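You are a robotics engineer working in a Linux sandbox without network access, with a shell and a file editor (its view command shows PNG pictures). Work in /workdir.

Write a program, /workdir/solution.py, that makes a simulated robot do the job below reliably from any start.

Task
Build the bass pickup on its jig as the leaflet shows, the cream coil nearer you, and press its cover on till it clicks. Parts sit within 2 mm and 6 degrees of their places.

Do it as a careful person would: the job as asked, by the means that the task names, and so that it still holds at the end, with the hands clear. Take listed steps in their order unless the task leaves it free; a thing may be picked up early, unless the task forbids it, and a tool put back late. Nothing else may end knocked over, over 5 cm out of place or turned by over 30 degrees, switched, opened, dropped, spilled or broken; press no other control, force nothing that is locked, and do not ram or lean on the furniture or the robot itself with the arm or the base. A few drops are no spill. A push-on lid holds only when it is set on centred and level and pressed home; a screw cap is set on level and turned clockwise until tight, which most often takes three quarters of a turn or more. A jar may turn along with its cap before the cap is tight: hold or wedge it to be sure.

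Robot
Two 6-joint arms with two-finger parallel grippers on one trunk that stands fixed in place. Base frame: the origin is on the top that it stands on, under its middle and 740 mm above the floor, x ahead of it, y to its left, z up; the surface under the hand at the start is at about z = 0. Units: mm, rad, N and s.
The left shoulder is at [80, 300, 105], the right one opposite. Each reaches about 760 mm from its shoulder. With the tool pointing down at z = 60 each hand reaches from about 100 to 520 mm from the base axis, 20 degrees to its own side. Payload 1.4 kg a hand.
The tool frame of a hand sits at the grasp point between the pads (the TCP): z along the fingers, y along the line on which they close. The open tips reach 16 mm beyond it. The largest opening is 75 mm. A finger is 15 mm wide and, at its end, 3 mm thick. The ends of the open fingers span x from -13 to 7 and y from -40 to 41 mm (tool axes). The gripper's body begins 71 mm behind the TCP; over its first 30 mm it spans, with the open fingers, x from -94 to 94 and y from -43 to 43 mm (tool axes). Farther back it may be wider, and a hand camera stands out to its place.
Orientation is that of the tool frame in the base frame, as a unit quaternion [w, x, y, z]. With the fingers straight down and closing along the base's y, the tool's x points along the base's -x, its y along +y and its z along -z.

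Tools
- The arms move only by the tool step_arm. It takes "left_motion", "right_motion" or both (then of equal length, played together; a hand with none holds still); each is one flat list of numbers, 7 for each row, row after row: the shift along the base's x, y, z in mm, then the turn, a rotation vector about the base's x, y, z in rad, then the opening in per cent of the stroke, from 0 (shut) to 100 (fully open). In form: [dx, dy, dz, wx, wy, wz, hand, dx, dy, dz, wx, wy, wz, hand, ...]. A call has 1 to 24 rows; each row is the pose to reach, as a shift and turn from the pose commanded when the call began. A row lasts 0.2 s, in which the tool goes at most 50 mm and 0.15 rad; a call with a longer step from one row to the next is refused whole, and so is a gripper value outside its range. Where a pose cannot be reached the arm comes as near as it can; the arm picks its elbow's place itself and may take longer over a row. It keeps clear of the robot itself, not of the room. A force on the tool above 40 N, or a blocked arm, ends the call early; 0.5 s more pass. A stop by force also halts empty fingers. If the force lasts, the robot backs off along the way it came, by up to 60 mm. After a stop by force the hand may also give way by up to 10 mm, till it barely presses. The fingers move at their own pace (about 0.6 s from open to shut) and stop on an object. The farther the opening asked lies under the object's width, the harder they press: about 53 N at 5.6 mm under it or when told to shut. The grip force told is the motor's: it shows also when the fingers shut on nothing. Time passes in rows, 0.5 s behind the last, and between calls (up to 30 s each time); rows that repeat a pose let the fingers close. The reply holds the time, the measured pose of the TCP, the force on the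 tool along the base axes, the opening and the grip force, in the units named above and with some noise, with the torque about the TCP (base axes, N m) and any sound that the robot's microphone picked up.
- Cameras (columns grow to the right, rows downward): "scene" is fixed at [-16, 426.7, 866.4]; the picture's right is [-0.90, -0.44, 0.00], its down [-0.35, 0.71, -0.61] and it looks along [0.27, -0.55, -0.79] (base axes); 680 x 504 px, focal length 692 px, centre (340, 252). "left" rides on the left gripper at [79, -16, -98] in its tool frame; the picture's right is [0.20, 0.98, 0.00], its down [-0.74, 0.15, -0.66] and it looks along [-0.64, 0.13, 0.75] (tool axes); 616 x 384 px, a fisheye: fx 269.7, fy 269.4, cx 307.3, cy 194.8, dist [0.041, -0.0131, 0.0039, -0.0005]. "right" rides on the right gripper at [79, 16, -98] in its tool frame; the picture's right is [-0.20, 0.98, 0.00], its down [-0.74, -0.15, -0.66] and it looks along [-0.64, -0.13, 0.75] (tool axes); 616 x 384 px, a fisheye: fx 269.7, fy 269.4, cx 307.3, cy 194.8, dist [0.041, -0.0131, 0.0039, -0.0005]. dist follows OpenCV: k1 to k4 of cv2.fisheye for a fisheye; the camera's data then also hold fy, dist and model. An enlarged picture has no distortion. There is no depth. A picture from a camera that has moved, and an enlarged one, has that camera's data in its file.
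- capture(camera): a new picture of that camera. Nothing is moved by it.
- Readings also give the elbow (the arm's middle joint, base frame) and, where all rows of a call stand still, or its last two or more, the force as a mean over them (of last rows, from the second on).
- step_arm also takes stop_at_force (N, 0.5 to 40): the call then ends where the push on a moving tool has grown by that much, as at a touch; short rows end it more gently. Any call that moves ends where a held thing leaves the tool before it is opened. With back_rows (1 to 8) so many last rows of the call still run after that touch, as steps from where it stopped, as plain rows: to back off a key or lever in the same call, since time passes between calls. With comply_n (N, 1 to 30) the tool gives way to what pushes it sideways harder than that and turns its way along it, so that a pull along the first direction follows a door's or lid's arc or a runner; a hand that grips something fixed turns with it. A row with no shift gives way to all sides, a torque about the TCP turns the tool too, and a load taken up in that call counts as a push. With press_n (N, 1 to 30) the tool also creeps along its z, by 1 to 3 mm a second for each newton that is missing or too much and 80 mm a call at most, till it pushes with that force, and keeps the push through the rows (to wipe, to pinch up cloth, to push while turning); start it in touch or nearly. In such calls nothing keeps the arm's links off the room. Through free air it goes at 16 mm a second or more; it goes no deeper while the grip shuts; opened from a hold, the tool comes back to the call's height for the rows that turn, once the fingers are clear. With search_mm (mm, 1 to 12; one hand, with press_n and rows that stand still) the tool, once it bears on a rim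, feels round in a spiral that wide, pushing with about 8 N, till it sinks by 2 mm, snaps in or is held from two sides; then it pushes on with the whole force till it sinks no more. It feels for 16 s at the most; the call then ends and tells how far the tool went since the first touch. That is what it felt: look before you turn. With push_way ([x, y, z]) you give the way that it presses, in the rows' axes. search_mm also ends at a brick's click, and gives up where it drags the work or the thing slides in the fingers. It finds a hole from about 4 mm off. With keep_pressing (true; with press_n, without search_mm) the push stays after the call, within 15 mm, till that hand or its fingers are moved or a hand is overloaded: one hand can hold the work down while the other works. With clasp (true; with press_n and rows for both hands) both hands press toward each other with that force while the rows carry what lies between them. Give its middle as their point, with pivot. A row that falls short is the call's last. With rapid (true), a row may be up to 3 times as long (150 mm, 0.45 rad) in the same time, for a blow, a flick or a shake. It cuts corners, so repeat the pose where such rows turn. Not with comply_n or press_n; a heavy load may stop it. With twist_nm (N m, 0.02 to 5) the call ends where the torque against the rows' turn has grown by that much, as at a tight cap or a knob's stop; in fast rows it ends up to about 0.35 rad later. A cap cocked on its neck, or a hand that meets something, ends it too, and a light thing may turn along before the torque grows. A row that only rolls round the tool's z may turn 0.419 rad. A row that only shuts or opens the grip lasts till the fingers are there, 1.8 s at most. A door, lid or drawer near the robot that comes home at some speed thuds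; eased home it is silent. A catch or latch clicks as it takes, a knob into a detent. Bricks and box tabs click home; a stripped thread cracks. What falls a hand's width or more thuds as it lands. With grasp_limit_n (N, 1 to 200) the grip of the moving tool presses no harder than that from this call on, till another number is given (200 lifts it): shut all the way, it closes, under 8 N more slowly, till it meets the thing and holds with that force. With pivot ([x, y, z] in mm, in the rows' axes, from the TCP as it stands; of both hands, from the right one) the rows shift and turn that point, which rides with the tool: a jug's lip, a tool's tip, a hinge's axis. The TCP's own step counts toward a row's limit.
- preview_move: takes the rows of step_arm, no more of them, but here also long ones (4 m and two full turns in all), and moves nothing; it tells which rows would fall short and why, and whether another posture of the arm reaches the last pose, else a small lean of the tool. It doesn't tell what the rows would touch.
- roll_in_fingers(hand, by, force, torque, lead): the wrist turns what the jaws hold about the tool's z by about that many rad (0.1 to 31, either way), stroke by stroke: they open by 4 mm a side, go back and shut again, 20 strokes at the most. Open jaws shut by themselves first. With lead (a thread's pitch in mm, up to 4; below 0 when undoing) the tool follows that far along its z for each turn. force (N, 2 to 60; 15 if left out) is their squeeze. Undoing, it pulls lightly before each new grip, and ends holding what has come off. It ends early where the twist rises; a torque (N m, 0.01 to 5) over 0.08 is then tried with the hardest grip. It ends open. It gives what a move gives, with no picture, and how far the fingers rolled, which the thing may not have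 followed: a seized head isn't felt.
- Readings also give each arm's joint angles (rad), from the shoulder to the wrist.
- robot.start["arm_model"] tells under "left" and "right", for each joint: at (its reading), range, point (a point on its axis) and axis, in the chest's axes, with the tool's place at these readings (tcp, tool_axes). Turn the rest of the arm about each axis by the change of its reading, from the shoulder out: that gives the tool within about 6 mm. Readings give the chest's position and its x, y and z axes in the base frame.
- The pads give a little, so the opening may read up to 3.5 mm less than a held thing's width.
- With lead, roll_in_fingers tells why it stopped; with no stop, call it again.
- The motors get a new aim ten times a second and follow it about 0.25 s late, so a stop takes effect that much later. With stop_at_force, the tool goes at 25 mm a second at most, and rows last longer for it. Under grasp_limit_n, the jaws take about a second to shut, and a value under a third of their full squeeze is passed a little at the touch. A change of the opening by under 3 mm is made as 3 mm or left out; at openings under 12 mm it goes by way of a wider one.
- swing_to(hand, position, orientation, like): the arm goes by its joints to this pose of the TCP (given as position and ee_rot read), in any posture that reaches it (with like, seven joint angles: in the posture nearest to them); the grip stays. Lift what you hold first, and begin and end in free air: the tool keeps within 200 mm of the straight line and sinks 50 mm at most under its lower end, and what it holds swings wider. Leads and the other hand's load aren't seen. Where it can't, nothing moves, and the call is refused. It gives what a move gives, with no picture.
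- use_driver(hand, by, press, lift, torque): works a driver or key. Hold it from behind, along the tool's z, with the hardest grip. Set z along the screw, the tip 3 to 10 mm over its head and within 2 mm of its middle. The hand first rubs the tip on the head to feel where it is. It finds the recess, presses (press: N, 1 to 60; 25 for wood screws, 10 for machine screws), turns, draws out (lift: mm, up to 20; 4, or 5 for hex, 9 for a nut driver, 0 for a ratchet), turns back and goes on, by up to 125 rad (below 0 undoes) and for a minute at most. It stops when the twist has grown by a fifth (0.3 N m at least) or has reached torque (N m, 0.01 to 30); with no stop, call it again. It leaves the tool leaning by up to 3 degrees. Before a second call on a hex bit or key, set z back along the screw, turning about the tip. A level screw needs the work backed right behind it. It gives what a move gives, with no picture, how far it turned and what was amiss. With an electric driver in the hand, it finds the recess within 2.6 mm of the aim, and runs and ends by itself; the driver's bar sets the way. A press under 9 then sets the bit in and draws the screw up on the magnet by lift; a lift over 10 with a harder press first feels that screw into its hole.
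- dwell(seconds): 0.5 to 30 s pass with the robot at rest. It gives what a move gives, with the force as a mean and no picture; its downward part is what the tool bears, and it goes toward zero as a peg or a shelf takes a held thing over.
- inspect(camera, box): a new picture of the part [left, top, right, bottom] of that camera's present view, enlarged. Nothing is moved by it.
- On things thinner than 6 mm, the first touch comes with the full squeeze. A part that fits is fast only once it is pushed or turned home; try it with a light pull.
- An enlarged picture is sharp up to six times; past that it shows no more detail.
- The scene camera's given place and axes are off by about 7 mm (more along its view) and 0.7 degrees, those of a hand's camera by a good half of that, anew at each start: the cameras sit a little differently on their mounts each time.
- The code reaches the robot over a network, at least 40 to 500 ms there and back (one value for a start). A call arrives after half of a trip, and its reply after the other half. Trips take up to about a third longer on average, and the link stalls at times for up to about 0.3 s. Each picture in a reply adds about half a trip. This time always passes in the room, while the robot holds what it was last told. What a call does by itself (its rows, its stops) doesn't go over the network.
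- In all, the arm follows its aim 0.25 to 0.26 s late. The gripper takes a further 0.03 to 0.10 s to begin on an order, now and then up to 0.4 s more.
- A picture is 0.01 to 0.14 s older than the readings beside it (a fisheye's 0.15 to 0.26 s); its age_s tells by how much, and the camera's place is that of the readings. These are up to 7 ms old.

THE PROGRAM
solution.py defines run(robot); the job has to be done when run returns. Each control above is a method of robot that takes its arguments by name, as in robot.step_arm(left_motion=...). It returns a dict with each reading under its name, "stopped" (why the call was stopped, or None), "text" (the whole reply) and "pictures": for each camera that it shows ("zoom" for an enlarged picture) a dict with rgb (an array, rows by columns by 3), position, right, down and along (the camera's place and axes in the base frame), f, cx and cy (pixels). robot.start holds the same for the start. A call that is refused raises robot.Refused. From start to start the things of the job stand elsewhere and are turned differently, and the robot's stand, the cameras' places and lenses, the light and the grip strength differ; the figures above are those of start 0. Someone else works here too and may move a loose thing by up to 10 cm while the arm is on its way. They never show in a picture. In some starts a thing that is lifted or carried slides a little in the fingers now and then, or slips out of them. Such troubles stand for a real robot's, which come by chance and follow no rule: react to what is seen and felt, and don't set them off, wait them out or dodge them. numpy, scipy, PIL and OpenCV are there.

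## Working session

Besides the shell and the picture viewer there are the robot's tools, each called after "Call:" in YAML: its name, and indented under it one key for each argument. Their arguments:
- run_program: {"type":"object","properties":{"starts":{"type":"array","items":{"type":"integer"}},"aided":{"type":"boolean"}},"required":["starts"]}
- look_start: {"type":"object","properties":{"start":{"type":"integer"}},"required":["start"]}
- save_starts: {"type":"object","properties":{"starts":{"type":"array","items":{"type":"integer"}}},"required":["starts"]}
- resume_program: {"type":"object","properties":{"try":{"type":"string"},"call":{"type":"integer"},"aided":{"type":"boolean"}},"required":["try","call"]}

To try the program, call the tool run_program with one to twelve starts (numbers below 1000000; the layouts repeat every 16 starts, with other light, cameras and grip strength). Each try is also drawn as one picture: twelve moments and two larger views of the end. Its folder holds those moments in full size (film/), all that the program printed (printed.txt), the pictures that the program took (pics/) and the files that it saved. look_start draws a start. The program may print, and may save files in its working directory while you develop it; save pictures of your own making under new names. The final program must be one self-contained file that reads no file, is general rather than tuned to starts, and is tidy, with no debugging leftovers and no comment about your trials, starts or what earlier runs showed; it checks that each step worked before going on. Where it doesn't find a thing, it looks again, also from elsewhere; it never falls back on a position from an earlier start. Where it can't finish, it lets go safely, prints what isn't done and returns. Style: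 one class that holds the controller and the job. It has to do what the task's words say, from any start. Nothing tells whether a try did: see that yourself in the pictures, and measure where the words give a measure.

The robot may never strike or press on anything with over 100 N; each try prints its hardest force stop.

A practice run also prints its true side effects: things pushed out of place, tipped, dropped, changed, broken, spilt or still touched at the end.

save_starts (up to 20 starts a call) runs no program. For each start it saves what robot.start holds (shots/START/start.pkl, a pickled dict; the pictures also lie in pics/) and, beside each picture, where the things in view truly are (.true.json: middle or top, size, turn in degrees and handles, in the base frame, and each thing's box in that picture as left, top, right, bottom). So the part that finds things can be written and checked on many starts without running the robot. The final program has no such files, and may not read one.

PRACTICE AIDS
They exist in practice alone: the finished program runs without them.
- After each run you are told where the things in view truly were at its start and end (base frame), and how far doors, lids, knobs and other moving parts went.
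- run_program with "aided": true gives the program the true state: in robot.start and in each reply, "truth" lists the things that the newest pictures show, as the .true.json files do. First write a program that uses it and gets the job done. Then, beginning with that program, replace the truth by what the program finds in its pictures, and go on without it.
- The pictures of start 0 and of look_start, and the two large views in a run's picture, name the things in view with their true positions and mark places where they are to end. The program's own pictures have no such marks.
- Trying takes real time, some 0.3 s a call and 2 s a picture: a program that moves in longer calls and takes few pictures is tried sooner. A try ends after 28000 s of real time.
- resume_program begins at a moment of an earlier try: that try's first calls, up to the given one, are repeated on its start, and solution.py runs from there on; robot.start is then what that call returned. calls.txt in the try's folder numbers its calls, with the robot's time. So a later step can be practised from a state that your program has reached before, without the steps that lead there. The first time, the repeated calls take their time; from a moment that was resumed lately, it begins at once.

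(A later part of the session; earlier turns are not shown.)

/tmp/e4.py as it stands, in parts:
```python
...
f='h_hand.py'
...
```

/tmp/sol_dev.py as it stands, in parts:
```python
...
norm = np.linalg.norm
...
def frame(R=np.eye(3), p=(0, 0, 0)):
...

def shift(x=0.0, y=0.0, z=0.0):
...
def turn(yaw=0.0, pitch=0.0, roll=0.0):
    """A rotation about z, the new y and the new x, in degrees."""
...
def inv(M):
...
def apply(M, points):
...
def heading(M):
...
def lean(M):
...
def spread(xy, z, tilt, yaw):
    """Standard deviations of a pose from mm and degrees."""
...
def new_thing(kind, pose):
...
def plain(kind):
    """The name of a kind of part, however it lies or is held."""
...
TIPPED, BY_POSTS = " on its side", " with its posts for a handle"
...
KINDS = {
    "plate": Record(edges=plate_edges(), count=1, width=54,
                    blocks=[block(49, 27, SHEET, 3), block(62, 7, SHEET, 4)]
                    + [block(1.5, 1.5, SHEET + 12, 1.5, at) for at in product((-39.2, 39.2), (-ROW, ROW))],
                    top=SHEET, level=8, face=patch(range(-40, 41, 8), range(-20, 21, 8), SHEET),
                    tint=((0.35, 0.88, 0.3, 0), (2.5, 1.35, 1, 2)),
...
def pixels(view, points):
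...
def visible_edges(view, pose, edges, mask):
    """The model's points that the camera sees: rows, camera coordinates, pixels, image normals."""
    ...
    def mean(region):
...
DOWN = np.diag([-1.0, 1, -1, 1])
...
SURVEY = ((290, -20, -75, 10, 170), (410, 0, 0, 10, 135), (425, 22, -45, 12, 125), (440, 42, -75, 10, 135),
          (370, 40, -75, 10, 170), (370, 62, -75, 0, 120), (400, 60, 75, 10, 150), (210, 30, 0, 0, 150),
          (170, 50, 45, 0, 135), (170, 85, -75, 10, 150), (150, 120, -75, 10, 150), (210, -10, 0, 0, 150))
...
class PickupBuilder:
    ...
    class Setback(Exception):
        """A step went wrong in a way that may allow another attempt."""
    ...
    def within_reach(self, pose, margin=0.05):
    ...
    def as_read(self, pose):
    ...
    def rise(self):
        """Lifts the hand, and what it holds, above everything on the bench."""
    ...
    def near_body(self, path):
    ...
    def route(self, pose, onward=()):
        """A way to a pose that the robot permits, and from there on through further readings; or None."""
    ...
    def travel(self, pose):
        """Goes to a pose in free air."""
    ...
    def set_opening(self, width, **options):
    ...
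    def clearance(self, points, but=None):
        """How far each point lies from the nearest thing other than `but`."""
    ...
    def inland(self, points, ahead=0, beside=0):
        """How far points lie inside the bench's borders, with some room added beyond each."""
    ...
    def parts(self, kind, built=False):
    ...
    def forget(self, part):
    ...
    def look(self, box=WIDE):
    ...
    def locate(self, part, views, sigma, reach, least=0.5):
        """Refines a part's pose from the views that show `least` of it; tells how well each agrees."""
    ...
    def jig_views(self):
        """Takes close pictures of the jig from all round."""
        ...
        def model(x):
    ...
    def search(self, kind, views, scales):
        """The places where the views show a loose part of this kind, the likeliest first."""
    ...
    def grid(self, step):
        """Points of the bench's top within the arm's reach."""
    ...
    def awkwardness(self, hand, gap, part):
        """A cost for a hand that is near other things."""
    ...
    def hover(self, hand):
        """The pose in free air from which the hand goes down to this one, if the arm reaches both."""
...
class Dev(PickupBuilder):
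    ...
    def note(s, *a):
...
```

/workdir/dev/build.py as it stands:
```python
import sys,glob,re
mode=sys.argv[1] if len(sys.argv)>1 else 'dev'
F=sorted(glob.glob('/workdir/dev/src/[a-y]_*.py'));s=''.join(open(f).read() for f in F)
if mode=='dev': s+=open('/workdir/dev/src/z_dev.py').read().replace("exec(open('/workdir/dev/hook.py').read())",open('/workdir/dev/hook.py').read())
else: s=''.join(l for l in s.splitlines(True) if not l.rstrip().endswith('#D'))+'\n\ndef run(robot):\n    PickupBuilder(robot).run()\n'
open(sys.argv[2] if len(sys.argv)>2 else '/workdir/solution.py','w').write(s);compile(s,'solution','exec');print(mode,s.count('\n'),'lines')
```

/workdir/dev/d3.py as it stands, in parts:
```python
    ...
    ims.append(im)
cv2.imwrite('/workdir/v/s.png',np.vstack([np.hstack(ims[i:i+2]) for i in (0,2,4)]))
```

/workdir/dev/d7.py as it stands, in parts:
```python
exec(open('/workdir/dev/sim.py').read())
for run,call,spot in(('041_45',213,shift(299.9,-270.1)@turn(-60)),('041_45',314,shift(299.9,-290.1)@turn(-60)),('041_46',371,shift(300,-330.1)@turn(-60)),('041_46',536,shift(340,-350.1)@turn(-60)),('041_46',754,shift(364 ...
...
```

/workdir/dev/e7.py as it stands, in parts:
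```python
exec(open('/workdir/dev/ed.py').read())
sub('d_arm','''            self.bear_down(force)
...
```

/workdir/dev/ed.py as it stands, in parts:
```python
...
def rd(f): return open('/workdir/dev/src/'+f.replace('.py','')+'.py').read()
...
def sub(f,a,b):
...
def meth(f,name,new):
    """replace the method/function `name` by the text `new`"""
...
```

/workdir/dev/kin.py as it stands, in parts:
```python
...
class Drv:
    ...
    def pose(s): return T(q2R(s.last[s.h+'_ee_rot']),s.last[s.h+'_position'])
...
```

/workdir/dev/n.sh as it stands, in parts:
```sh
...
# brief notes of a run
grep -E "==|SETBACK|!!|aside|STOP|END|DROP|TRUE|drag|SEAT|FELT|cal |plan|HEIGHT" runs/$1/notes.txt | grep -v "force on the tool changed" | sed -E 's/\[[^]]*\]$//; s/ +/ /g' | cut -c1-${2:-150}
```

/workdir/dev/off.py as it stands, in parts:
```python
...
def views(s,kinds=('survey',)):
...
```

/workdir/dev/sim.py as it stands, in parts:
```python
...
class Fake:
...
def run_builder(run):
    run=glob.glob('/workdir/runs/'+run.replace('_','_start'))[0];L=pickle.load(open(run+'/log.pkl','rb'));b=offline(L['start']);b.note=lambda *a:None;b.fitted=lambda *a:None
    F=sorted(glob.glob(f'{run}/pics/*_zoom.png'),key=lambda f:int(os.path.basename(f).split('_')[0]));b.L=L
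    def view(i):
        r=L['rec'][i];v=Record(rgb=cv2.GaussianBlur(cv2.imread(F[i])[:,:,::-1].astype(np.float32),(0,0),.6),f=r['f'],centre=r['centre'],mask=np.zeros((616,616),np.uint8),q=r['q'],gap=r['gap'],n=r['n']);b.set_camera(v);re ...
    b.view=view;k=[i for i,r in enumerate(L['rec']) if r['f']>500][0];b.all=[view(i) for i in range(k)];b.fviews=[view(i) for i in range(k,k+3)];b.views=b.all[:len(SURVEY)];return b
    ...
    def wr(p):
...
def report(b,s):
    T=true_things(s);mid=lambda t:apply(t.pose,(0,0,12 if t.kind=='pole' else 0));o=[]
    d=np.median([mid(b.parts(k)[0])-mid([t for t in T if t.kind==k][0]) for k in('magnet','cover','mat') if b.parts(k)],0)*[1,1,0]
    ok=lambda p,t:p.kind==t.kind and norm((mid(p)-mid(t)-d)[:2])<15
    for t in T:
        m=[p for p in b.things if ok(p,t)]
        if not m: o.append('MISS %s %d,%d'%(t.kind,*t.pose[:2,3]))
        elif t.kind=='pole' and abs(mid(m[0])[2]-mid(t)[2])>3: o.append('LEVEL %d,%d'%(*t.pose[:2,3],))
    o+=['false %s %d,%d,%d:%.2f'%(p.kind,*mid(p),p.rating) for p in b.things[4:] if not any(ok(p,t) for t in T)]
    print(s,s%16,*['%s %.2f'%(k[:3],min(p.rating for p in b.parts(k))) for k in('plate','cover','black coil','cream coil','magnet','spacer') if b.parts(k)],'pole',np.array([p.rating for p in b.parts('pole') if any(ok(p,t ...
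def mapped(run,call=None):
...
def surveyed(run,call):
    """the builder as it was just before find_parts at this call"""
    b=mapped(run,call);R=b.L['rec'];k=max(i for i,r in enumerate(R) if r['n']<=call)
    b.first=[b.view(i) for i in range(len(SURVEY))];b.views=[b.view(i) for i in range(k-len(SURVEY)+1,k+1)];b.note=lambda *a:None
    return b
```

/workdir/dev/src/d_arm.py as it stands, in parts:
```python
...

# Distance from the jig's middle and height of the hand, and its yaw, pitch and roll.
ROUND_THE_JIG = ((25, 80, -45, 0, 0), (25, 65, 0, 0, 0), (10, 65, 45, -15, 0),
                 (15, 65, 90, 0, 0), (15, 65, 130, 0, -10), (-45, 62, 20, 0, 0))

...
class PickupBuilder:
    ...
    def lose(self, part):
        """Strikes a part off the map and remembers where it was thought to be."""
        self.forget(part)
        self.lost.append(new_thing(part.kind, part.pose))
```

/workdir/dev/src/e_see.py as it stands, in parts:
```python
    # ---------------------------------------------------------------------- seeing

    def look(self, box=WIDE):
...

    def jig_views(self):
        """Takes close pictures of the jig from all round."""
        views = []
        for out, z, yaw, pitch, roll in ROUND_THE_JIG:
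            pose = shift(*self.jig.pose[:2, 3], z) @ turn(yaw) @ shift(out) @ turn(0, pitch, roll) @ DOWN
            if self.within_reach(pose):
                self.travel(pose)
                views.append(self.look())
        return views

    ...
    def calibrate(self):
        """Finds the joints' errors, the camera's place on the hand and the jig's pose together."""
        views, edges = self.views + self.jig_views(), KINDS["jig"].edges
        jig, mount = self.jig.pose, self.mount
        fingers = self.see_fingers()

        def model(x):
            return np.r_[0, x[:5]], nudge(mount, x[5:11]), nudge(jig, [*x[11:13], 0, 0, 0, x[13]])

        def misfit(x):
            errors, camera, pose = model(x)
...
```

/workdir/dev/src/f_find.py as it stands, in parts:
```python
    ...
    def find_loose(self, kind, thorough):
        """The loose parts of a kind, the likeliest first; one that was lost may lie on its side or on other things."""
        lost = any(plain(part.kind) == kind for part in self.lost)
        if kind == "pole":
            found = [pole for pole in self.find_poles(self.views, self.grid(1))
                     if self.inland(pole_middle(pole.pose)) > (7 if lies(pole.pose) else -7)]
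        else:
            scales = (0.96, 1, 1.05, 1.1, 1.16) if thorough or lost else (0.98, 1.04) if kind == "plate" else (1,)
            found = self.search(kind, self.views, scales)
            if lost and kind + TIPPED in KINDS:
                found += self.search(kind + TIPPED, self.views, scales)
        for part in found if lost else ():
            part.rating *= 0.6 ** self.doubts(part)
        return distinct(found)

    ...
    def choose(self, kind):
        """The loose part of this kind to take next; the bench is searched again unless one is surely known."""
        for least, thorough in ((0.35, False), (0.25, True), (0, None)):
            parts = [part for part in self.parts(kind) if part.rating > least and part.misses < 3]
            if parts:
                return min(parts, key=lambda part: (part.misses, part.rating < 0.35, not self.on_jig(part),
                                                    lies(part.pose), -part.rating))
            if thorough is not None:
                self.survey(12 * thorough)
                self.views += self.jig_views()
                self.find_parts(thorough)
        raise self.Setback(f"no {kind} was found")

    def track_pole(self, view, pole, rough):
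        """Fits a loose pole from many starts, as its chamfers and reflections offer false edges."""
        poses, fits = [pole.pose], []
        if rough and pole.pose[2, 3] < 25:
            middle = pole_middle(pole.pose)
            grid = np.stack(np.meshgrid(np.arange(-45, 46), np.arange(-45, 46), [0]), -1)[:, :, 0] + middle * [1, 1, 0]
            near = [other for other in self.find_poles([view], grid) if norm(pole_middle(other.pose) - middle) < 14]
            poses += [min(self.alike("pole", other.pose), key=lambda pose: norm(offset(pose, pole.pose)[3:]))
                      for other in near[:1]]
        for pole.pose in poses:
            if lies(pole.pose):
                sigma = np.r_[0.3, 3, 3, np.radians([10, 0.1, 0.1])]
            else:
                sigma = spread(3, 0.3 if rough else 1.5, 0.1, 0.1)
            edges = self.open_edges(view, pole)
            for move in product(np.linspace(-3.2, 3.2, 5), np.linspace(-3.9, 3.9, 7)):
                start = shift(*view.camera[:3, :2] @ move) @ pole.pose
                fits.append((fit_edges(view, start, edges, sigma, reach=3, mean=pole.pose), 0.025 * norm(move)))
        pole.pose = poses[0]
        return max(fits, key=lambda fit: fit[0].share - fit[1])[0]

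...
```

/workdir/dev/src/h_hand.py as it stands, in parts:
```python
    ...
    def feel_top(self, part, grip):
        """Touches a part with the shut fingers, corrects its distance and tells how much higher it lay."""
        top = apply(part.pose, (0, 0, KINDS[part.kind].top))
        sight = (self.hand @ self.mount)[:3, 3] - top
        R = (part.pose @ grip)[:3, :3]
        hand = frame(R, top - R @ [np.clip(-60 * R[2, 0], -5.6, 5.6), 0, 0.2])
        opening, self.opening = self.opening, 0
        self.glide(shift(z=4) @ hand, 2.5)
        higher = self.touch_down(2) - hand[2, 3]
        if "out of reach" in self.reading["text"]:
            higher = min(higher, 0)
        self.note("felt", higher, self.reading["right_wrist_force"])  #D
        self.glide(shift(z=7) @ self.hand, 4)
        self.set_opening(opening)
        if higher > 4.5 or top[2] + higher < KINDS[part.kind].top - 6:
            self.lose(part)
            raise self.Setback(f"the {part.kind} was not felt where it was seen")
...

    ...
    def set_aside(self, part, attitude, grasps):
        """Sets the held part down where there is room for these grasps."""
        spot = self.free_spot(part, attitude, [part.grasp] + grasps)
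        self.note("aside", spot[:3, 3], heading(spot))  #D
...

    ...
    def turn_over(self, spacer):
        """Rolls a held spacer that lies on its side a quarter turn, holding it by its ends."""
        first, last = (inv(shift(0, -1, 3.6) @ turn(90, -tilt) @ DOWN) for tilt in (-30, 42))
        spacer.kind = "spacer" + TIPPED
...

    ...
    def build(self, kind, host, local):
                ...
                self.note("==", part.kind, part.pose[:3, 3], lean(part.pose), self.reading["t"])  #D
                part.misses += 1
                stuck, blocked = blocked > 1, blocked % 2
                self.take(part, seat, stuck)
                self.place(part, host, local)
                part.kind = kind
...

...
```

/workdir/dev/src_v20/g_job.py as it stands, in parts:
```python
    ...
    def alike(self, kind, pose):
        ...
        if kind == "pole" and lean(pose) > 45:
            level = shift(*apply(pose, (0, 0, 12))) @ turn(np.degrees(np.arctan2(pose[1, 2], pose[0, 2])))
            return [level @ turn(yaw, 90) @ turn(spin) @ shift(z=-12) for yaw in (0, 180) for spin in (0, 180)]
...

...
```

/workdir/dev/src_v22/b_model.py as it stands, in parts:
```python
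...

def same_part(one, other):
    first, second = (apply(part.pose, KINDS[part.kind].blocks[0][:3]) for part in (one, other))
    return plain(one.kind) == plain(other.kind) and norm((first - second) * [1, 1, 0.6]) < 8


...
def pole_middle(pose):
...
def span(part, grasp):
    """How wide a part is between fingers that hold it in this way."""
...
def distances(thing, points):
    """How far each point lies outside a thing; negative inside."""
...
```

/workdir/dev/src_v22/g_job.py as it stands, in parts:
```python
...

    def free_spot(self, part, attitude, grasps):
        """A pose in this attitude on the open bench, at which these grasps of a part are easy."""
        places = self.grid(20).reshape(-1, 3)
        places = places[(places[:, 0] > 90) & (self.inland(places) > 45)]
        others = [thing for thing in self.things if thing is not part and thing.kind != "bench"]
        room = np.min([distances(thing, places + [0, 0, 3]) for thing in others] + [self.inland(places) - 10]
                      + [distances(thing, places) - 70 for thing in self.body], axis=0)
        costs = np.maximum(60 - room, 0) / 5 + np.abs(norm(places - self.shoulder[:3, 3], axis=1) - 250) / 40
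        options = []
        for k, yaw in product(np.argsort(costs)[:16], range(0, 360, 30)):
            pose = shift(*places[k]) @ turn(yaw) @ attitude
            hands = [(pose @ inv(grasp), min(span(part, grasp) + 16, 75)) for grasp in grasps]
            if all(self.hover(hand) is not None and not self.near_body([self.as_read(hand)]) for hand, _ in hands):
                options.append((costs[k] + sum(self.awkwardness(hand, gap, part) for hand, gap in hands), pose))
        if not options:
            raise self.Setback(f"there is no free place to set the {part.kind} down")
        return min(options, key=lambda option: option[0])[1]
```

```bash
cd /workdir; python3 - <<'E'
s=open('dev/sim.py').read()
s=s.replace('''b.views=[b.view(i) for i in range(k-len(SURVEY)+1,k+1)];b.note''','''m=len(SURVEY)+(0 if int(run[:3])<41 else next(i for i,r in enumerate(R) if r['f']>500)-len(SURVEY));b.views=[b.view(i) for i in range(k-m+1,k+1)];b.note''')
s+='''
def draw(b,views,parts,name='/workdir/v/s.png',size=260,R=75):
    rows=[]
    for p in parts:
        T=[]
        for v in views:
            c=pixels(v,apply(p.pose,(0,0,5)));r=R*v.f/norm(v.camera[:3,3]-p.pose[:3,3]);k=size/(2*r)
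            M=np.array([[k,0,size/2-k*c[0]],[0,k,size/2-k*c[1]]]);im=cv2.warpAffine(v.rgb[:,:,::-1].clip(0,255).astype(np.uint8),M,(size,size),flags=cv2.INTER_CUBIC)
            for u in visible_edges(v,p.pose,KINDS[p.kind].edges,v.mask)[2]: cv2.circle(im,tuple(np.rint((M@np.r_[u,1])*16).astype(int)),10,(0,0,255),-1,cv2.LINE_AA,4)
            T.append(im)
        rows.append(np.hstack(T+[T[0]*0]*(6-len(T))))
    return rows
'''
open('dev/sim.py','w').write(s)
E
cat > dev/d8.py <<'E'
exec(open('/workdir/dev/sim.py').read())
import time,warnings;warnings.simplefilter('ignore')
CASES=[('041_35',132,'magnet'),('041_40',134,'magnet'),('041_40',181,'magnet'),('041_32',581,'cream coil'),('041_45',526,'black coil'),('041_46',663,'black coil'),('041_46',319,'spacer'),('041_46',140,'magnet')]
def study(b,part,views):
    best=[]
    kind=KINDS[part.kind];top=shift(z=kind.top)
    for pitch,roll in product((0,-10,10,-22,22),(0,-22,22)):
        t=new_thing(part.kind,shift(*apply(part.pose,(0,0,kind.top)))@turn(heading(part.pose),pitch,roll)@inv(top))
        for reach,sg in((9,spread(5,5,6,4)),(6,spread(3,3,5,3)),(4,spread(2,2,3,2))):
            b.locate(t,views,sg,reach,0.3)
        sh=b.locate(t,views,spread(1,1,.5,.5),3,0.3)
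        best.append((np.mean(sh or [0]),pitch,roll,t))
    return sorted(best,key=lambda x:-x[0])
rows=[]
for run,call,kind in CASES:
    b=surveyed(run,call);V=b.views[12:];b.things=[x for x in b.things if x.built or plain(x.kind)!=kind]
    print(run,call,[l.strip()[4:] for l in open(glob.glob('/workdir/runs/'+run.replace('_','_start'))[0]+'/notes.txt') if l.startswith('%d TRUE'%call)][:2],len(V),'jig',b.jig.pose[:2,3]);R=[]
    for k in(kind,kind+TIPPED):
        t=time.time();F=b.search(k,V,(0.96,1,1.05,1.1,1.16))[:1]
        for p in F:
            t1=time.time();S=study(b,p,V);R.append(S[0])
            print('  ',k,apply(p.pose,KINDS[k].blocks[0][:3]).round(),'%.2f'%p.rating,'|',*['%.2f(%d,%d)%s'%(s,a,c,np.r_[apply(q.pose,KINDS[k].blocks[0][:3]),np.degrees(np.arcsin(q.pose[2,:2]))].round().astype(int)) for s,a,c,q in S[:3]],'t %.0f %.0f'%(t1-t,time.time()-t1),flush=True)
    if R: rows+=draw(b,V,[max(R,key=lambda x:x[0])[3]],R=55)
cv2.imwrite('/workdir/v/s.png',np.vstack(rows))
E
python3 dev/d8.py
```

```text
041_35 132 ['TRUE magnet [249. -82.  25.] [20. 30.] -82.00'] 6 jig [257.04 -83.56]
   magnet [240. -84.  28.] 0.44 | 0.90(10,22)[239 -83  25   1  17] 0.89(0,22)[240 -83  25   2  17] 0.84(-10,22)[239 -83  25   2  16] t 4 4
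   magnet on its side [ 206. -343.    7.] 0.33 | 0.93(0,22)[ 211 -341    8    0   29] 0.93(10,0)[ 206 -341    7   -2    8] 0.91(0,0)[ 206 -340    7   -1    8] t 4 0
041_40 134 ['TRUE magnet [ 322. -114.   17.] [ 0. 34.] -162.00'] 6 jig [ 281.76 -139.06]
   magnet [ 537. -224.    3.] 0.26 | 0.94(10,22)[ 536 -233    6    0   33] 0.82(0,22)[ 546 -227    1    3   28] 0.81(0,-22)[ 535 -224   10    1  -19] t 4 1
   magnet on its side [515.  12.  14.] 0.39 | 0.94(22,22)[501   0  23 -17  24] 0.88(10,22)[516  12  15  -6  30] 0.86(0,0)[516   9  14  -4  -4] t 4 1
041_40 181 ['TRUE magnet [ 323. -120.   16.] [ 0. 33.] -153.00'] 6 jig [ 281.76 -139.06]
   magnet [ 534. -228.    4.] 0.22 | 0.92(-10,22)[ 536 -230    6    1   33] 0.87(0,-22)[ 534 -227   11    2  -19] 0.77(0,22)[ 547 -233   -1    4   29] t 4 1
   magnet on its side [ 532. -128.    5.] 0.42 | 0.98(0,22)[ 529 -127    6    0   27] 0.95(0,-22)[ 536 -128    2    0  -14] 0.81(0,0)[ 535 -128    3    0   -6] t 4 1
041_32 581 ['TRUE cream coil [201. -60.  36.] [22. 51.] -82.00'] 6 jig [224.39 -83.95]
   cream coil [204. -62.  33.] 0.09 | 0.48(0,-22)[207 -62  32   3 -11] 0.47(-10,-22)[207 -61  32   4 -11] 0.47(-10,0)[205 -62  32   4   1] t 3 11
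   cream coil on its side [214. -62.  21.] 0.28 | 0.55(0,22)[209 -61  32  -1  21] 0.52(-10,-22)[217 -59  24   2 -23] 0.51(-10,0)[212 -60  24   5  10] t 5 6
041_45 526 ['TRUE black coil [245. -97.  32.] [21. 43.] -138.00'] 6 jig [ 259.62 -134.91]
   black coil [238. -99.  32.] 0.40 | 0.92(-10,-22)[238 -99  32   1 -20] 0.91(0,0)[238 -99  32   1 -20] 0.91(10,-22)[238 -99  32   1 -20] t 4 10
   black coil on its side [ 370. -261.    3.] 0.20 | 0.97(0,0)[ 379 -266   -4    0   10] 0.79(-10,22)[ 369 -261    5    3   35] 0.77(0,22)[ 359 -260   12    2   33] t 5 3
041_46 663 ['TRUE black coil [ 207. -117.   36.] [25. 46.] -110.00'] 6 jig [ 215.45 -132.04]
   black coil [ 205. -117.   37.] 0.64 | 0.97(-10,0)[ 205 -117   37    1   18] 0.97(-22,0)[ 205 -117   37    1   18] 0.97(10,0)[ 205 -117   37    1   18] t 5 10
   black coil on its side [ 259. -143.   38.] 0.13 | 0.32(10,0)[ 260 -147   37   -2   -8] 0.30(10,-22)[ 262 -147   37   -1  -16] 0.29(10,22)[ 252 -145   45    0   30] t 6 7
041_46 319 ['TRUE spacer [ 254. -123.   21.] [18. 24.] -89.00', 'TRUE spacer [ 306. -131.   11.] [ 8. 13.] -58.00'] 6 jig [ 215.45 -132.04]
   spacer [ 252. -123.   22.] 0.75 | 0.99(0,0)[ 252 -123   22    1   -2] 0.99(-10,0)[ 252 -123   22    1   -2] 0.99(10,0)[ 252 -123   22    1   -2] t 4 4
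   spacer on its side [ 303. -132.   13.] 0.71 | 0.99(10,0)[ 304 -131   11    0   -3] 0.99(0,0)[ 304 -131   11    1   -3] 0.99(-10,0)[ 304 -131   11    1   -3] t 4 4
041_46 140 ['TRUE magnet [ 271. -120.    6.] [ 0. 12.] -89.00'] 6 jig [ 215.45 -132.04]
   magnet [ 264. -125.   22.] 0.33 | 0.77(10,-22)[ 267 -122   16   -4  -16] 0.75(10,0)[ 266 -122   17   -4  -12] 0.74(-10,22)[ 265 -121   18    4   22] t 4 4
   magnet on its side [ 267. -121.    9.] 0.49 | 0.97(10,0)[ 269 -119    5    0    1] 0.97(0,0)[ 269 -119    5    0    1] 0.93(-10,0)[ 269 -120    6    1    1] t 4 3
```

```bash
cd /workdir; cat > dev/d8.py <<'E'
exec(open('/workdir/dev/sim.py').read())
import time,warnings;warnings.simplefilter('ignore')
CASES=[('041_35',132,'magnet',(240,-83,28),-82),('041_40',134,'magnet',(337,-125,10),-162),('041_40',181,'magnet',(337,-128,10),-153),('041_32',581,'cream coil',(214,-62,21),-82),('041_32',581,'cream coil',(204,-62,33),-82),('041_46',140,'magnet',(264,-125,22),-89)]
def study(b,part,views):
    best=[]
    for name,z,pitch,roll in product((plain(part.kind),plain(part.kind)+TIPPED),(0,10),(0,-12,12,-24,24),(0,-25,25)):
        mid=KINDS[name].blocks[0][:3]
        t=new_thing(name,shift(*apply(part.pose,KINDS[part.kind].blocks[0][:3])+[0,0,z])@turn(heading(part.pose),pitch,roll)@inv(shift(*mid)))
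        for reach,sg in((12,spread(6,6,6,4)),(6,spread(3,3,5,3)),(4,spread(2,2,3,2))):
            b.locate(t,views,sg,reach,0.3)
        sh=b.locate(t,views,spread(1,1,.5,.5),3,0.3)
        best.append((np.mean(sh or [0]),(z,pitch,roll),t))
    return sorted(best,key=lambda x:-x[0])
rows=[]
for run,call,kind,at,yaw in CASES:
    b=surveyed(run,call);V=b.views[12:];b.things=[x for x in b.things if x.built or plain(x.kind)!=kind]
    print(run,call,[l.strip()[4:] for l in open(glob.glob('/workdir/runs/'+run.replace('_','_start'))[0]+'/notes.txt') if l.startswith('%d TRUE'%call)][:2],len(V),'jig',b.jig.pose[:2,3]);R=[]
    p=new_thing(kind,shift(*at)@turn(yaw+3)@shift(z=-KINDS[kind].top/2));t1=time.time();S=study(b,p,V)
    print('  ',*['%.2f%s%s%s\n  '%(s,a,'T'*(q.kind!=kind),np.r_[apply(q.pose,KINDS[q.kind].blocks[0][:3]),np.degrees(np.arcsin(q.pose[2,:2]))].round().astype(int)) for s,a,q in S[:5]],'t %.0f'%(time.time()-t1),flush=True)
    rows+=draw(b,V,[S[0][2]],R=55)
cv2.imwrite('/workdir/v/s.png',np.vstack(rows))
E
python3 dev/d8.py
```

```text
041_35 132 ['TRUE magnet [249. -82.  25.] [20. 30.] -82.00'] 6 jig [257.04 -83.56]
   0.89(0, 0, -25)[239 -83  25  -2 -17]
   0.85(0, -12, -25)[239 -83  25  -2 -16]
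   0.84(0, 12, -25)[239 -83  25  -2 -16]
   0.73(0, 12, 0)[240 -84  27  -3  -8]
   0.68(0, -12, 0)[240 -83  28  -1  -6]
   t 19
041_40 134 ['TRUE magnet [ 322. -114.   17.] [ 0. 34.] -162.00'] 6 jig [ 281.76 -139.06]
   0.98(0, -24, -25)[ 337 -121   17   23   -6]
   0.98(10, -24, 0)[ 336 -121   17   23   -6]
   0.98(0, -24, 0)[ 336 -121   17   23   -6]
   0.90(10, -24, -25)[ 337 -121   18   22   -7]
   0.78(10, -12, 0)[ 333 -122   19   20   -6]
   t 15
041_40 181 ['TRUE magnet [ 323. -120.   16.] [ 0. 33.] -153.00'] 6 jig [ 281.76 -139.06]
   0.98(0, -24, 0)[ 338 -127   17   21   -9]
   0.98(0, -24, -25)[ 338 -127   17   21   -9]
   0.98(10, -24, 0)[ 338 -127   17   21   -9]
   0.98(10, -24, -25)[ 338 -127   17   21  -10]
   0.84(10, -12, 0)[ 336 -128   20   20  -10]
   t 14
041_32 581 ['TRUE cream coil [201. -60.  36.] [22. 51.] -82.00'] 6 jig [224.39 -83.95]
   0.75(10, 0, -25)T[209 -61  37  -2 -20]
   0.60(10, 12, 0)T[210 -61  35  -5 -10]
   0.55(10, 24, 0)T[211 -64  35 -10  -9]
   0.54(10, -12, 0)T[213 -63  26  10  -3]
   0.54(0, 12, 0)T[212 -60  23  -5 -10]
   t 32
041_32 581 ['TRUE cream coil [201. -60.  36.] [22. 51.] -82.00'] 6 jig [224.39 -83.95]
   0.78(0, 12, -25)T[209 -61  38  -3 -19]
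   0.77(10, 24, -25)T[209 -61  38  -4 -20]
   0.76(0, 0, -25)T[209 -61  37  -1 -20]
   0.74(10, 12, -25)T[209 -61  38  -3 -20]
   0.74(10, 0, -25)T[209 -62  38  -3 -20]
   t 39
041_46 140 ['TRUE magnet [ 271. -120.    6.] [ 0. 12.] -89.00'] 6 jig [ 215.45 -132.04]
   0.77(0, 0, 25)[ 267 -122   16    3   17]
   0.74(0, -12, -25)[ 266 -122   16    4  -21]
   0.71(0, 12, 25)T[ 268 -119   14   -8   30]
   0.69(0, 0, 0)T[ 264 -121   18   -4    1]
   0.69(0, 12, 25)[ 267 -120   17  -12   18]
   t 16
```

View /workdir/v/s.png

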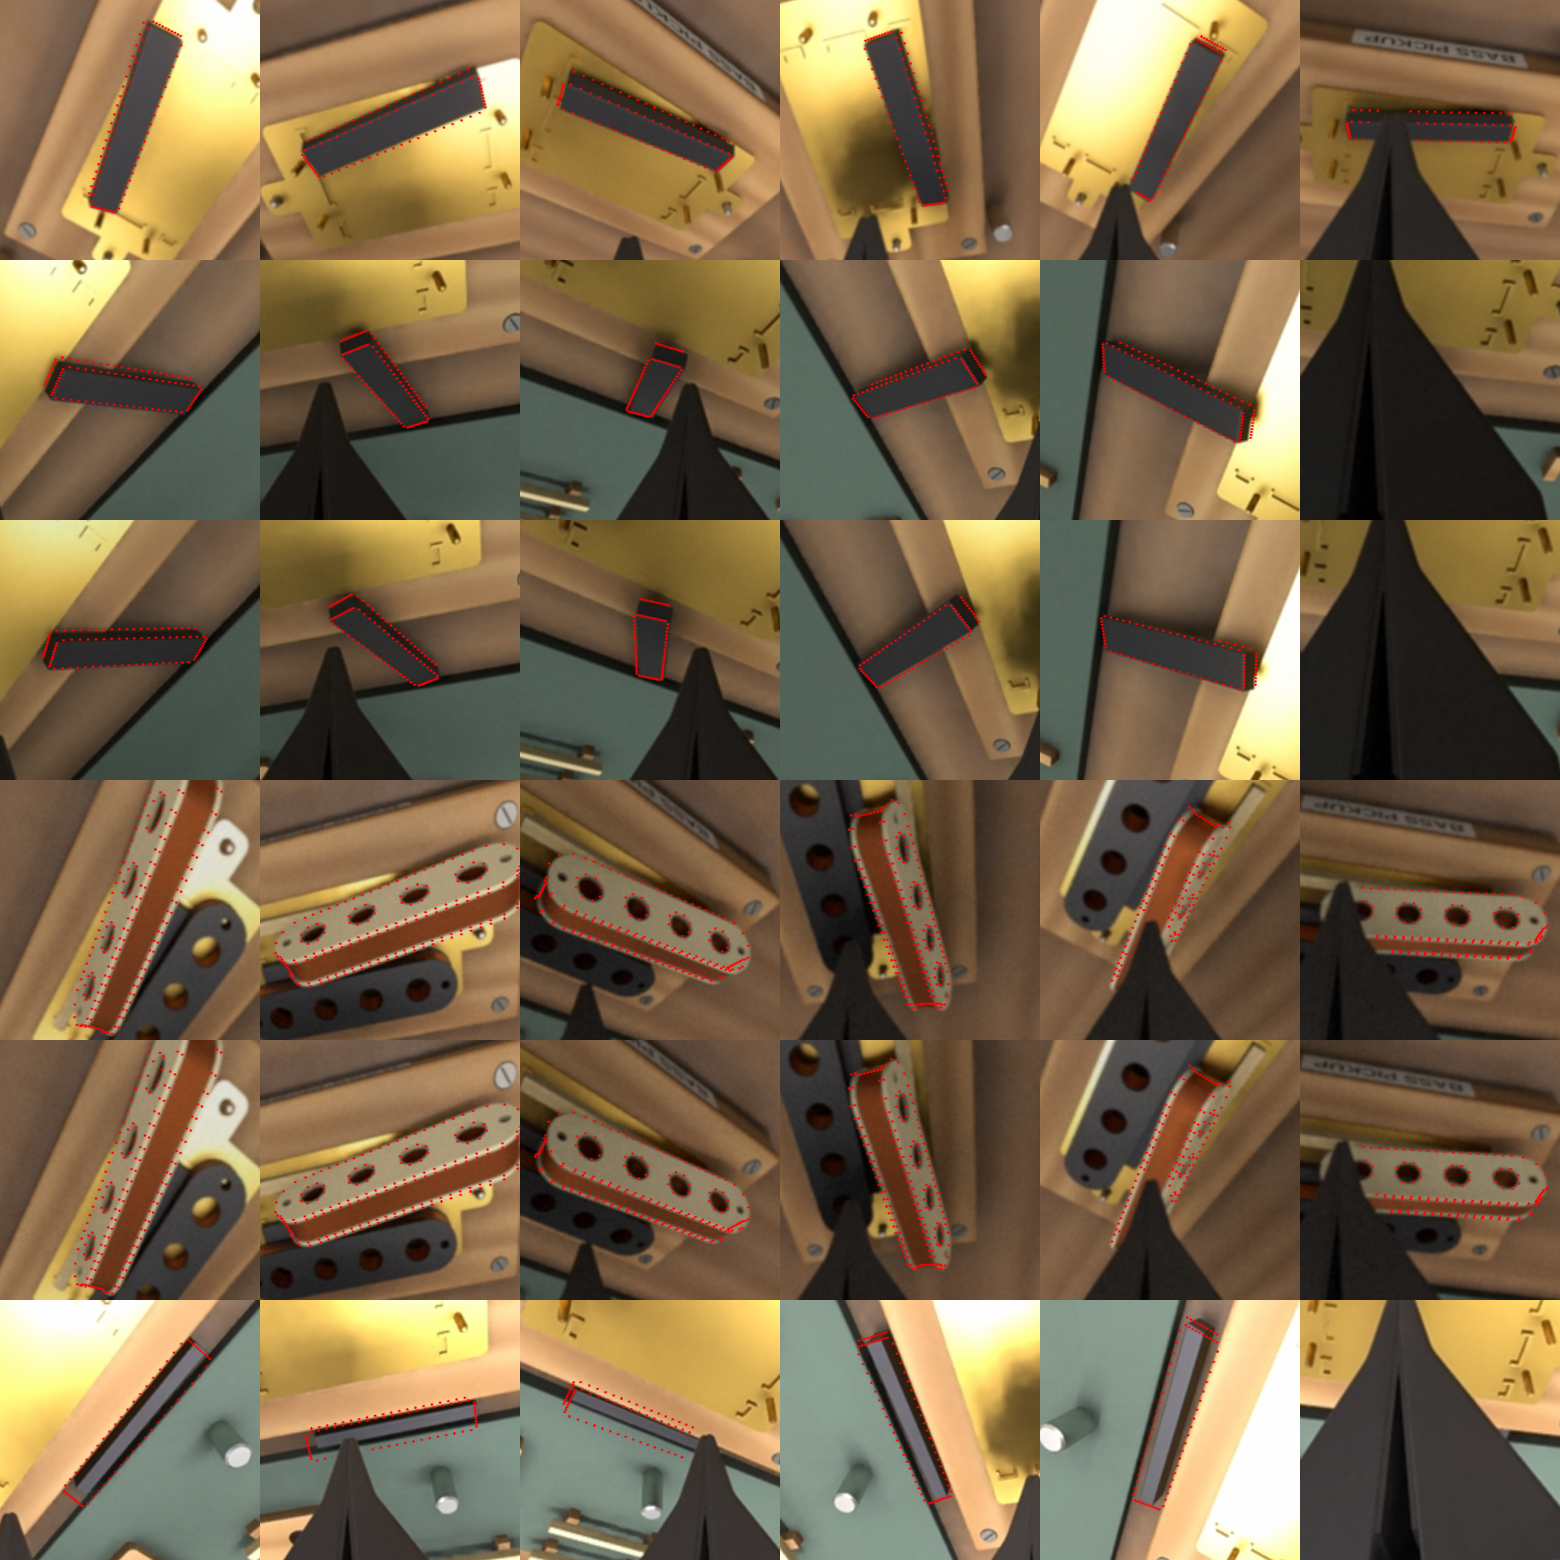

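```bash
cd /workdir; cat > dev/e8.py <<'E'
exec(open('/workdir/dev/ed.py').read())
meth('e_see','jig_views','''
    def views_round(self, pose, facing=0):
        """Takes close pictures of a place from all round; `facing` turns them all."""
        views = []
        for out, z, yaw, pitch, roll in ROUND:
            hand = shift(*pose[:2, 3], z) @ turn(facing + yaw) @ shift(out) @ turn(0, pitch, roll) @ DOWN
            if self.within_reach(hand) and (not facing or self.awkwardness(hand, 0, None) < 3 and self.route(hand)):
                self.travel(hand)
                views.append(self.look())
        return views
''')
sub('e_see','self.views + self.jig_views()','self.views + self.views_round(self.jig.pose)')
sub('f_find','self.views += self.jig_views()','self.views += self.views_round(self.jig.pose)')
sub('d_arm','''# Distance from the jig's middle and height of the hand, and its yaw, pitch and roll.
ROUND_THE_JIG = ((25, 80, -45, 0, 0), (25, 65, 0, 0, 0), (10, 65, 45, -15, 0),
                 (15, 65, 90, 0, 0), (15, 65, 130, 0, -10), (-45, 62, 20, 0, 0))''','''# Round a place: the hand's distance from it and its height, and its yaw, pitch and roll.
ROUND = ((25, 80, -45, 0, 0), (25, 65, 0, 0, 0), (10, 65, 45, -15, 0),
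         (15, 65, 90, 0, 0), (15, 65, 130, 0, -10), (-45, 62, 20, 0, 0))''')
sub('f_find','''    def track_pole(self''','''    def study(self, part):
        """Looks at a fallen part from all round, as it may lean in any way or lie on its side."""
        self.rise()
        self.set_opening(0)
        bearing = np.degrees(np.arctan2(*(part.pose - self.shoulder)[1::-1, 3]))
        self.fit_fallen(part, self.views_round(part.pose, bearing - 44.99))

    def fit_fallen(self, part, views):
        place, kind, trials = middle(part), plain(part.kind), []
        self.forget(part)
        for name, z, pitch, roll in product((kind, kind + TIPPED), (0, -10, 10), (0, -12, 12, -24, 24), (0, -25, 25)):
            if name in KINDS:
                attitude = turn(heading(part.pose), pitch, roll) @ shift(z=-KINDS[name].top / 2)
                trials.append(new_thing(name, shift(*place) @ shift(z=z) @ attitude))
        for count, reach, size in ((90, 12, 6), (45, 6, 4), (12, 4, 2.5), (6, 3, 1.5), (3, 3, 0.7)):
            trials = trials[:count]
            for trial in trials:
                trial.rating = np.mean(self.locate(trial, views, spread(size, size, size, size), reach, 0.3) + [0.5])
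            trials.sort(key=lambda trial: -trial.rating)
        self.things.append(part)
        self.note("study", len(views), *["%s%d,%d,%d/%d:%.2f" % ("T" * (p.kind != kind), *middle(p), lean(p.pose), p.rating) for p in trials])  #D
        if len(views) > 1 and trials[0].rating > 0.6:
            part.kind, part.pose = trials[0].kind, trials[0].pose

    def track_pole(self''')
sub('b_model','''def same_part(one, other):
    first, second = (apply(part.pose, KINDS[part.kind].blocks[0][:3]) for part in (one, other))
    return plain(one.kind) == plain(other.kind) and norm((first - second) * [1, 1, 0.6]) < 8
''','''def middle(part):
    return apply(part.pose, KINDS[part.kind].blocks[0][:3])


def same_part(one, other):
    return plain(one.kind) == plain(other.kind) and norm((middle(one) - middle(other)) * [1, 1, 0.6]) < 8
''')
sub('h_hand','for tilt in (-30, 42))','for tilt in (-24, 42))')
sub('h_hand','''        R = (part.pose @ grip)[:3, :3]
        hand = frame(R, top - R @ [np.clip(-60 * R[2, 0], -5.6, 5.6), 0, 0.2])''','''        R = (part.pose @ grip)[:3, :3]
        hand = frame(R, top - R @ [np.clip(-60 * grip[2, 0], -5.6, 5.6), 0, 0.2])''')
E
python3 dev/e8.py; grep -n "middle" dev/src/*.py | cut -c1-170
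```

```text
dev/src/a_head.py:3:Lengths are in mm and poses are 4 x 4 matrices. A part's frame lies in the middle of its
dev/src/b_model.py:131:# A block is an upright box with rounded sides: its middle, its half sizes and the radius.
dev/src/b_model.py:149:def middle(part):
dev/src/b_model.py:154:    return plain(one.kind) == plain(other.kind) and norm((middle(one) - middle(other)) * [1, 1, 0.6]) < 8
dev/src/b_model.py:163:def pole_middle(pose):
dev/src/b_model.py:261:def near_middle(leeway):
dev/src/b_model.py:272:                  band=(0.6, 1.1), holds=near_middle(12), squeeze=35, lead=2, caught=0.8, drop=0.4, proud=1)
dev/src/b_model.py:278:                  grip=grip, band=band, holds=near_middle(12), squeeze=35, lead=6, caught=4.9, drop=4.2, proud=1.2)
dev/src/b_model.py:284:                  grip=14, band=(2, 2), holds=near_middle(12), squeeze=35)
dev/src/b_model.py:296:                    grip=-0.8, band=(1.7, 1), holds=near_middle(8), squeeze=45, lead=6, caught=3.8, drop=3, proud=1.2),
dev/src/b_model.py:299:                    grip=9, band=(2.5, 2.5), holds=near_middle(12), squeeze=25, lead=21, caught=8, drop=6),
dev/src/c_vision.py:153:    `likely` tells from the colours where its middle can be.
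dev/src/c_vision.py:174:        middle = eye + (corner + [column, row, 0] - eye) / scale
dev/src/c_vision.py:175:        found.append((best[row, column], shift(*middle) @ turn(yaw) @ shift(z=-np.median(top[:, 2]))))
dev/src/c_vision.py:187:    """The middle colour of the points that are in sight."""
dev/src/f_find.py:53:                middle = apply(part.pose, (0, 0, model.top / 2))
dev/src/f_find.py:54:                if -3 < middle[2] < 60 and self.clearance(middle + [0, 0, 4]) > -1:
dev/src/f_find.py:107:        return [pole for pole in poles if self.on_open_ground(pole_middle(pole.pose))]
dev/src/f_find.py:153:                     if self.inland(pole_middle(pole.pose)) > (7 if lies(pole.pose) else -7)]
dev/src/f_find.py:201:        place, kind, trials = middle(part), plain(part.kind), []
dev/src/f_find.py:213:        self.note("study", len(views), *["%s%d,%d,%d/%d:%.2f" % ("T" * (p.kind != kind), *middle(p), lean(p.pose), p.rating) for p in trials])  #D
dev/src/f_find.py:221:            middle = pole_middle(pole.pose)
dev/src/f_find.py:222:            grid = np.stack(np.meshgrid(np.arange(-45, 46), np.arange(-45, 46), [0]), -1)[:, :, 0] + middle * [1, 1, 0]
dev/src/f_find.py:223:            near = [other for other in self.find_poles([view], grid) if norm(pole_middle(other.pose) - middle) < 14]
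dev/src/g_job.py:32:            level = shift(*pole_middle(pose)) @ turn(np.degrees(np.arctan2(pose[1, 2], pose[0, 2])))
dev/src/h_hand.py:84:            middle = apply(seen, (0, 0, kind.grip))
dev/src/h_hand.py:86:            part.grasp = shift(middle[0], 0, middle[2]) @ DOWN @ turn(0, pitch) @ shift(z=-kind.grip)
dev/src/h_hand.py:333:        """Presses the cover in its middle, and then toward its ends, till it clicks."""
```

```bash
cd /workdir; cat > dev/e9.py <<'E'
exec(open('/workdir/dev/ed.py').read())
sub('b_model','def middle(part):','def centre(part):')
sub('b_model','(middle(one) - middle(other))','(centre(one) - centre(other))')
meth('b_model','pole_middle','')
s=rd('f_find').replace('pole_middle(pole.pose)','centre(pole)').replace('pole_middle(other.pose)','centre(other)').replace('middle(part), plain','centre(part), plain').replace('*middle(p)','*centre(p)')
wr('f_find',s)
sub('f_find','''                middle = apply(part.pose, (0, 0, model.top / 2))
                if -3 < middle[2] < 60 and self.clearance(middle + [0, 0, 4]) > -1:''','''                if -3 < centre(part)[2] < 60 and self.clearance(centre(part) + [0, 0, 4]) > -1:''')
sub('g_job','shift(*pole_middle(pose))','shift(*apply(pose, (0, 0, 12)))')
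sub('e_see','(not facing or self.awkwardness(hand, 0, None) < 3 and self.route(hand))','self.awkwardness(hand, 0, None) < 3 and self.route(hand)')
sub('f_find','bearing - 44.99','bearing - 45')
sub('h_hand','''                part.misses += 1
''','''                part.misses += 1
                if kind != "pole" and self.was_lost(kind) and part.rating < 0.55:
                    self.study(part)
''')
sub('d_arm','''    # ---------------------------------------------------------------------- seeing
''','''    # ---------------------------------------------------------------------- seeing
''') if 0 else 0
sub('d_arm','''        self.lost.append(new_thing(part.kind, part.pose))
''','''        self.lost.append(new_thing(part.kind, part.pose))

    def was_lost(self, kind):
        return any(plain(part.kind) == kind for part in self.lost)
''')
sub('f_find','''        lost = any(plain(part.kind) == kind for part in self.lost)
''','''        lost = self.was_lost(kind)
''')
meth('g_job','free_spot','''
    def free_spot(self, part, attitude, grasps):
        """A pose in this attitude on the open bench, at which these grasps of a part are easy."""
        places = self.grid(25).reshape(-1, 3)
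        places = places[(places[:, 0] > 90) & (self.inland(places) > 45)]
        others = [thing for thing in self.things if thing is not part and thing.kind != "bench"]
        room = np.min([distances(thing, places + [0, 0, 3]) for thing in others] + [self.inland(places) - 10]
                      + [distances(thing, places) - 70 for thing in self.body], axis=0)
        costs = np.maximum(60 - room, 0) / 5 + np.abs(norm(places - self.shoulder[:3, 3], axis=1) - 250) / 40
        options = []
        for k, yaw in product(np.argsort(costs)[:60], range(0, 360, 30)):
            pose = shift(*places[k]) @ turn(yaw) @ attitude
            hands = [(pose @ inv(grasp), min(span(part, grasp) + 16, 75)) for grasp in grasps]
            options.append((costs[k] + sum(self.awkwardness(hand, gap, part) for hand, gap in hands), pose, hands))
        for _, pose, hands in sorted(options, key=lambda option: option[0]):
            if all(self.hover(hand) is not None and not self.near_body([self.as_read(hand)]) for hand, _ in hands):
                self.note("spot", _)  #D
                return pose
        raise self.Setback(f"there is no free place to set the {part.kind} down")
''')
E
python3 dev/e9.py; grep -n "pole_middle" dev/src/*.py; sed -n 155,168p dev/src/b_model.py; cat > dev/d7.py <<'E'
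exec(open('/workdir/dev/sim.py').read())
import time
for run,call in(('041_45',213),('041_45',314),('041_46',371),('041_46',536),('041_32',294),('041_38',562)):
    b=mapped(run,call);p=min(b.parts('spacer'),key=lambda p:-p.pose[2,3]);t=time.time()
    first, last = (inv(shift(0, -1, 3.6) @ turn(90, -tilt) @ DOWN) for tilt in (-24, 42))
    P=b.free_spot(p,np.eye(4),[inv(shift(z=1.5)@DOWN),first,last]);print(run,call,P[:2,3],heading(P),time.time()-t)
for run in ['035_%d'%s for s in(176,182,183,184,185,186,187,188,189,190,191)]+['036_%d'%s for s in(177,178,179,180,181)]:
    if not glob.glob('/workdir/runs/'+run.replace('_','_start')): run=('036' if run[:3]=='035' else '035')+run[3:]
    b=mapped(run);b.things=[t for t in b.things if t.kind in('bench','trunk','shoulder')];B=b.borders;b.borders=[];o=[]
    for out, z, yaw, pitch, roll in ROUND:
        hand = shift(*b.jig.pose[:2, 3], z) @ turn(yaw) @ shift(out) @ turn(0, pitch, roll) @ DOWN
        o.append((int(b.within_reach(hand)),round(float(b.awkwardness(hand,0,None)),1)))
    print(run,o)
E
python3 dev/d7.py
```

```text
def distinct(parts):
    """The likeliest find at each place, the best first."""
    parts = sorted(parts, key=lambda part: -part.rating)
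    return [part for k, part in enumerate(parts) if not any(same_part(part, other) for other in parts[:k])]


def span(part, grasp):
    """How wide a part is between fingers that hold it in this way."""
    kind, axis = KINDS[part.kind], np.abs(grasp[1, :3]).argmax()
    return kind.width if axis == 1 else 2 * kind.blocks[0][3 + axis]


spot 4.338564885160464
041_45 213 [ 284.9 -290.1] -30.00000000000003 1.9721918106079102
spot 2.7607459311391405
041_45 314 [ 284.9 -290.1] -30.00000000000003 1.9834954738616943
spot 4.588150204286238
041_46 371 [ 310.  -340.1] -90.00000000000001 1.6568691730499268
spot 3.805152718288726
041_46 536 [ 310.  -340.1] -90.00000000000001 1.6335325241088867
spot 23.96520646003355
041_32 294 [ 260. -215.] -30.00000000000003 2.6274218559265137
spot 6.520061740905053
041_38 562 [160. 110.] 59.99999999999999 2.3728601932525635
035_176 [(1, 0.0), (1, 0.0), (1, 0.0), (1, 0.0), (1, 0.0), (1, 0.0)]
036_182 [(1, 0.0), (1, 0.0), (1, 0.0), (1, 0.0), (1, 0.0), (1, 0.0)]
035_183 [(1, 0.0), (1, 0.0), (1, 0.0), (1, 0.0), (1, 0.0), (1, 0.0)]
036_184 [(1, 0.0), (1, 0.0), (1, 0.0), (1, 0.0), (1, 0.0), (1, 0.0)]
036_185 [(1, 0.0), (1, 0.0), (1, 0.0), (1, 0.0), (1, 0.0), (1, 0.0)]
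036_186 [(1, 0.0), (1, 0.0), (1, 0.0), (1, 0.0), (1, 0.0), (1, 0.0)]
036_187 [(1, 0.0), (1, 0.0), (1, 0.0), (1, 0.0), (1, 0.0), (1, 0.0)]
036_188 [(1, 0.0), (1, 0.0), (1, 0.0), (1, 0.0), (1, 0.0), (1, 0.0)]
035_189 [(1, 0.0), (1, 0.0), (1, 0.0), (1, 0.0), (1, 0.0), (1, 0.0)]
036_190 [(1, 0.0), (1, 0.0), (1, 0.0), (1, 0.0), (1, 0.0), (1, 0.0)]
035_191 [(1, 0.0), (1, 0.0), (1, 0.0), (1, 0.0), (1, 0.0), (1, 0.0)]
036_177 [(1, 0.0), (1, 0.0), (1, 0.0), (1, 0.0), (1, 0.0), (1, 0.0)]
036_178 [(1, 0.0), (1, 0.0), (1, 0.0), (1, 0.0), (1, 0.0), (1, 0.0)]
035_179 [(1, 0.0), (1, 0.0), (1, 0.0), (1, 0.0), (1, 0.0), (1, 0.0)]
036_180 [(1, 0.0), (1, 0.0), (1, 0.0), (1, 0.0), (1, 0.0), (1, 0.0)]
035_181 [(1, 0.0), (1, 0.0), (1, 0.0), (1, 0.0), (1, 0.0), (1, 0.0)]
```

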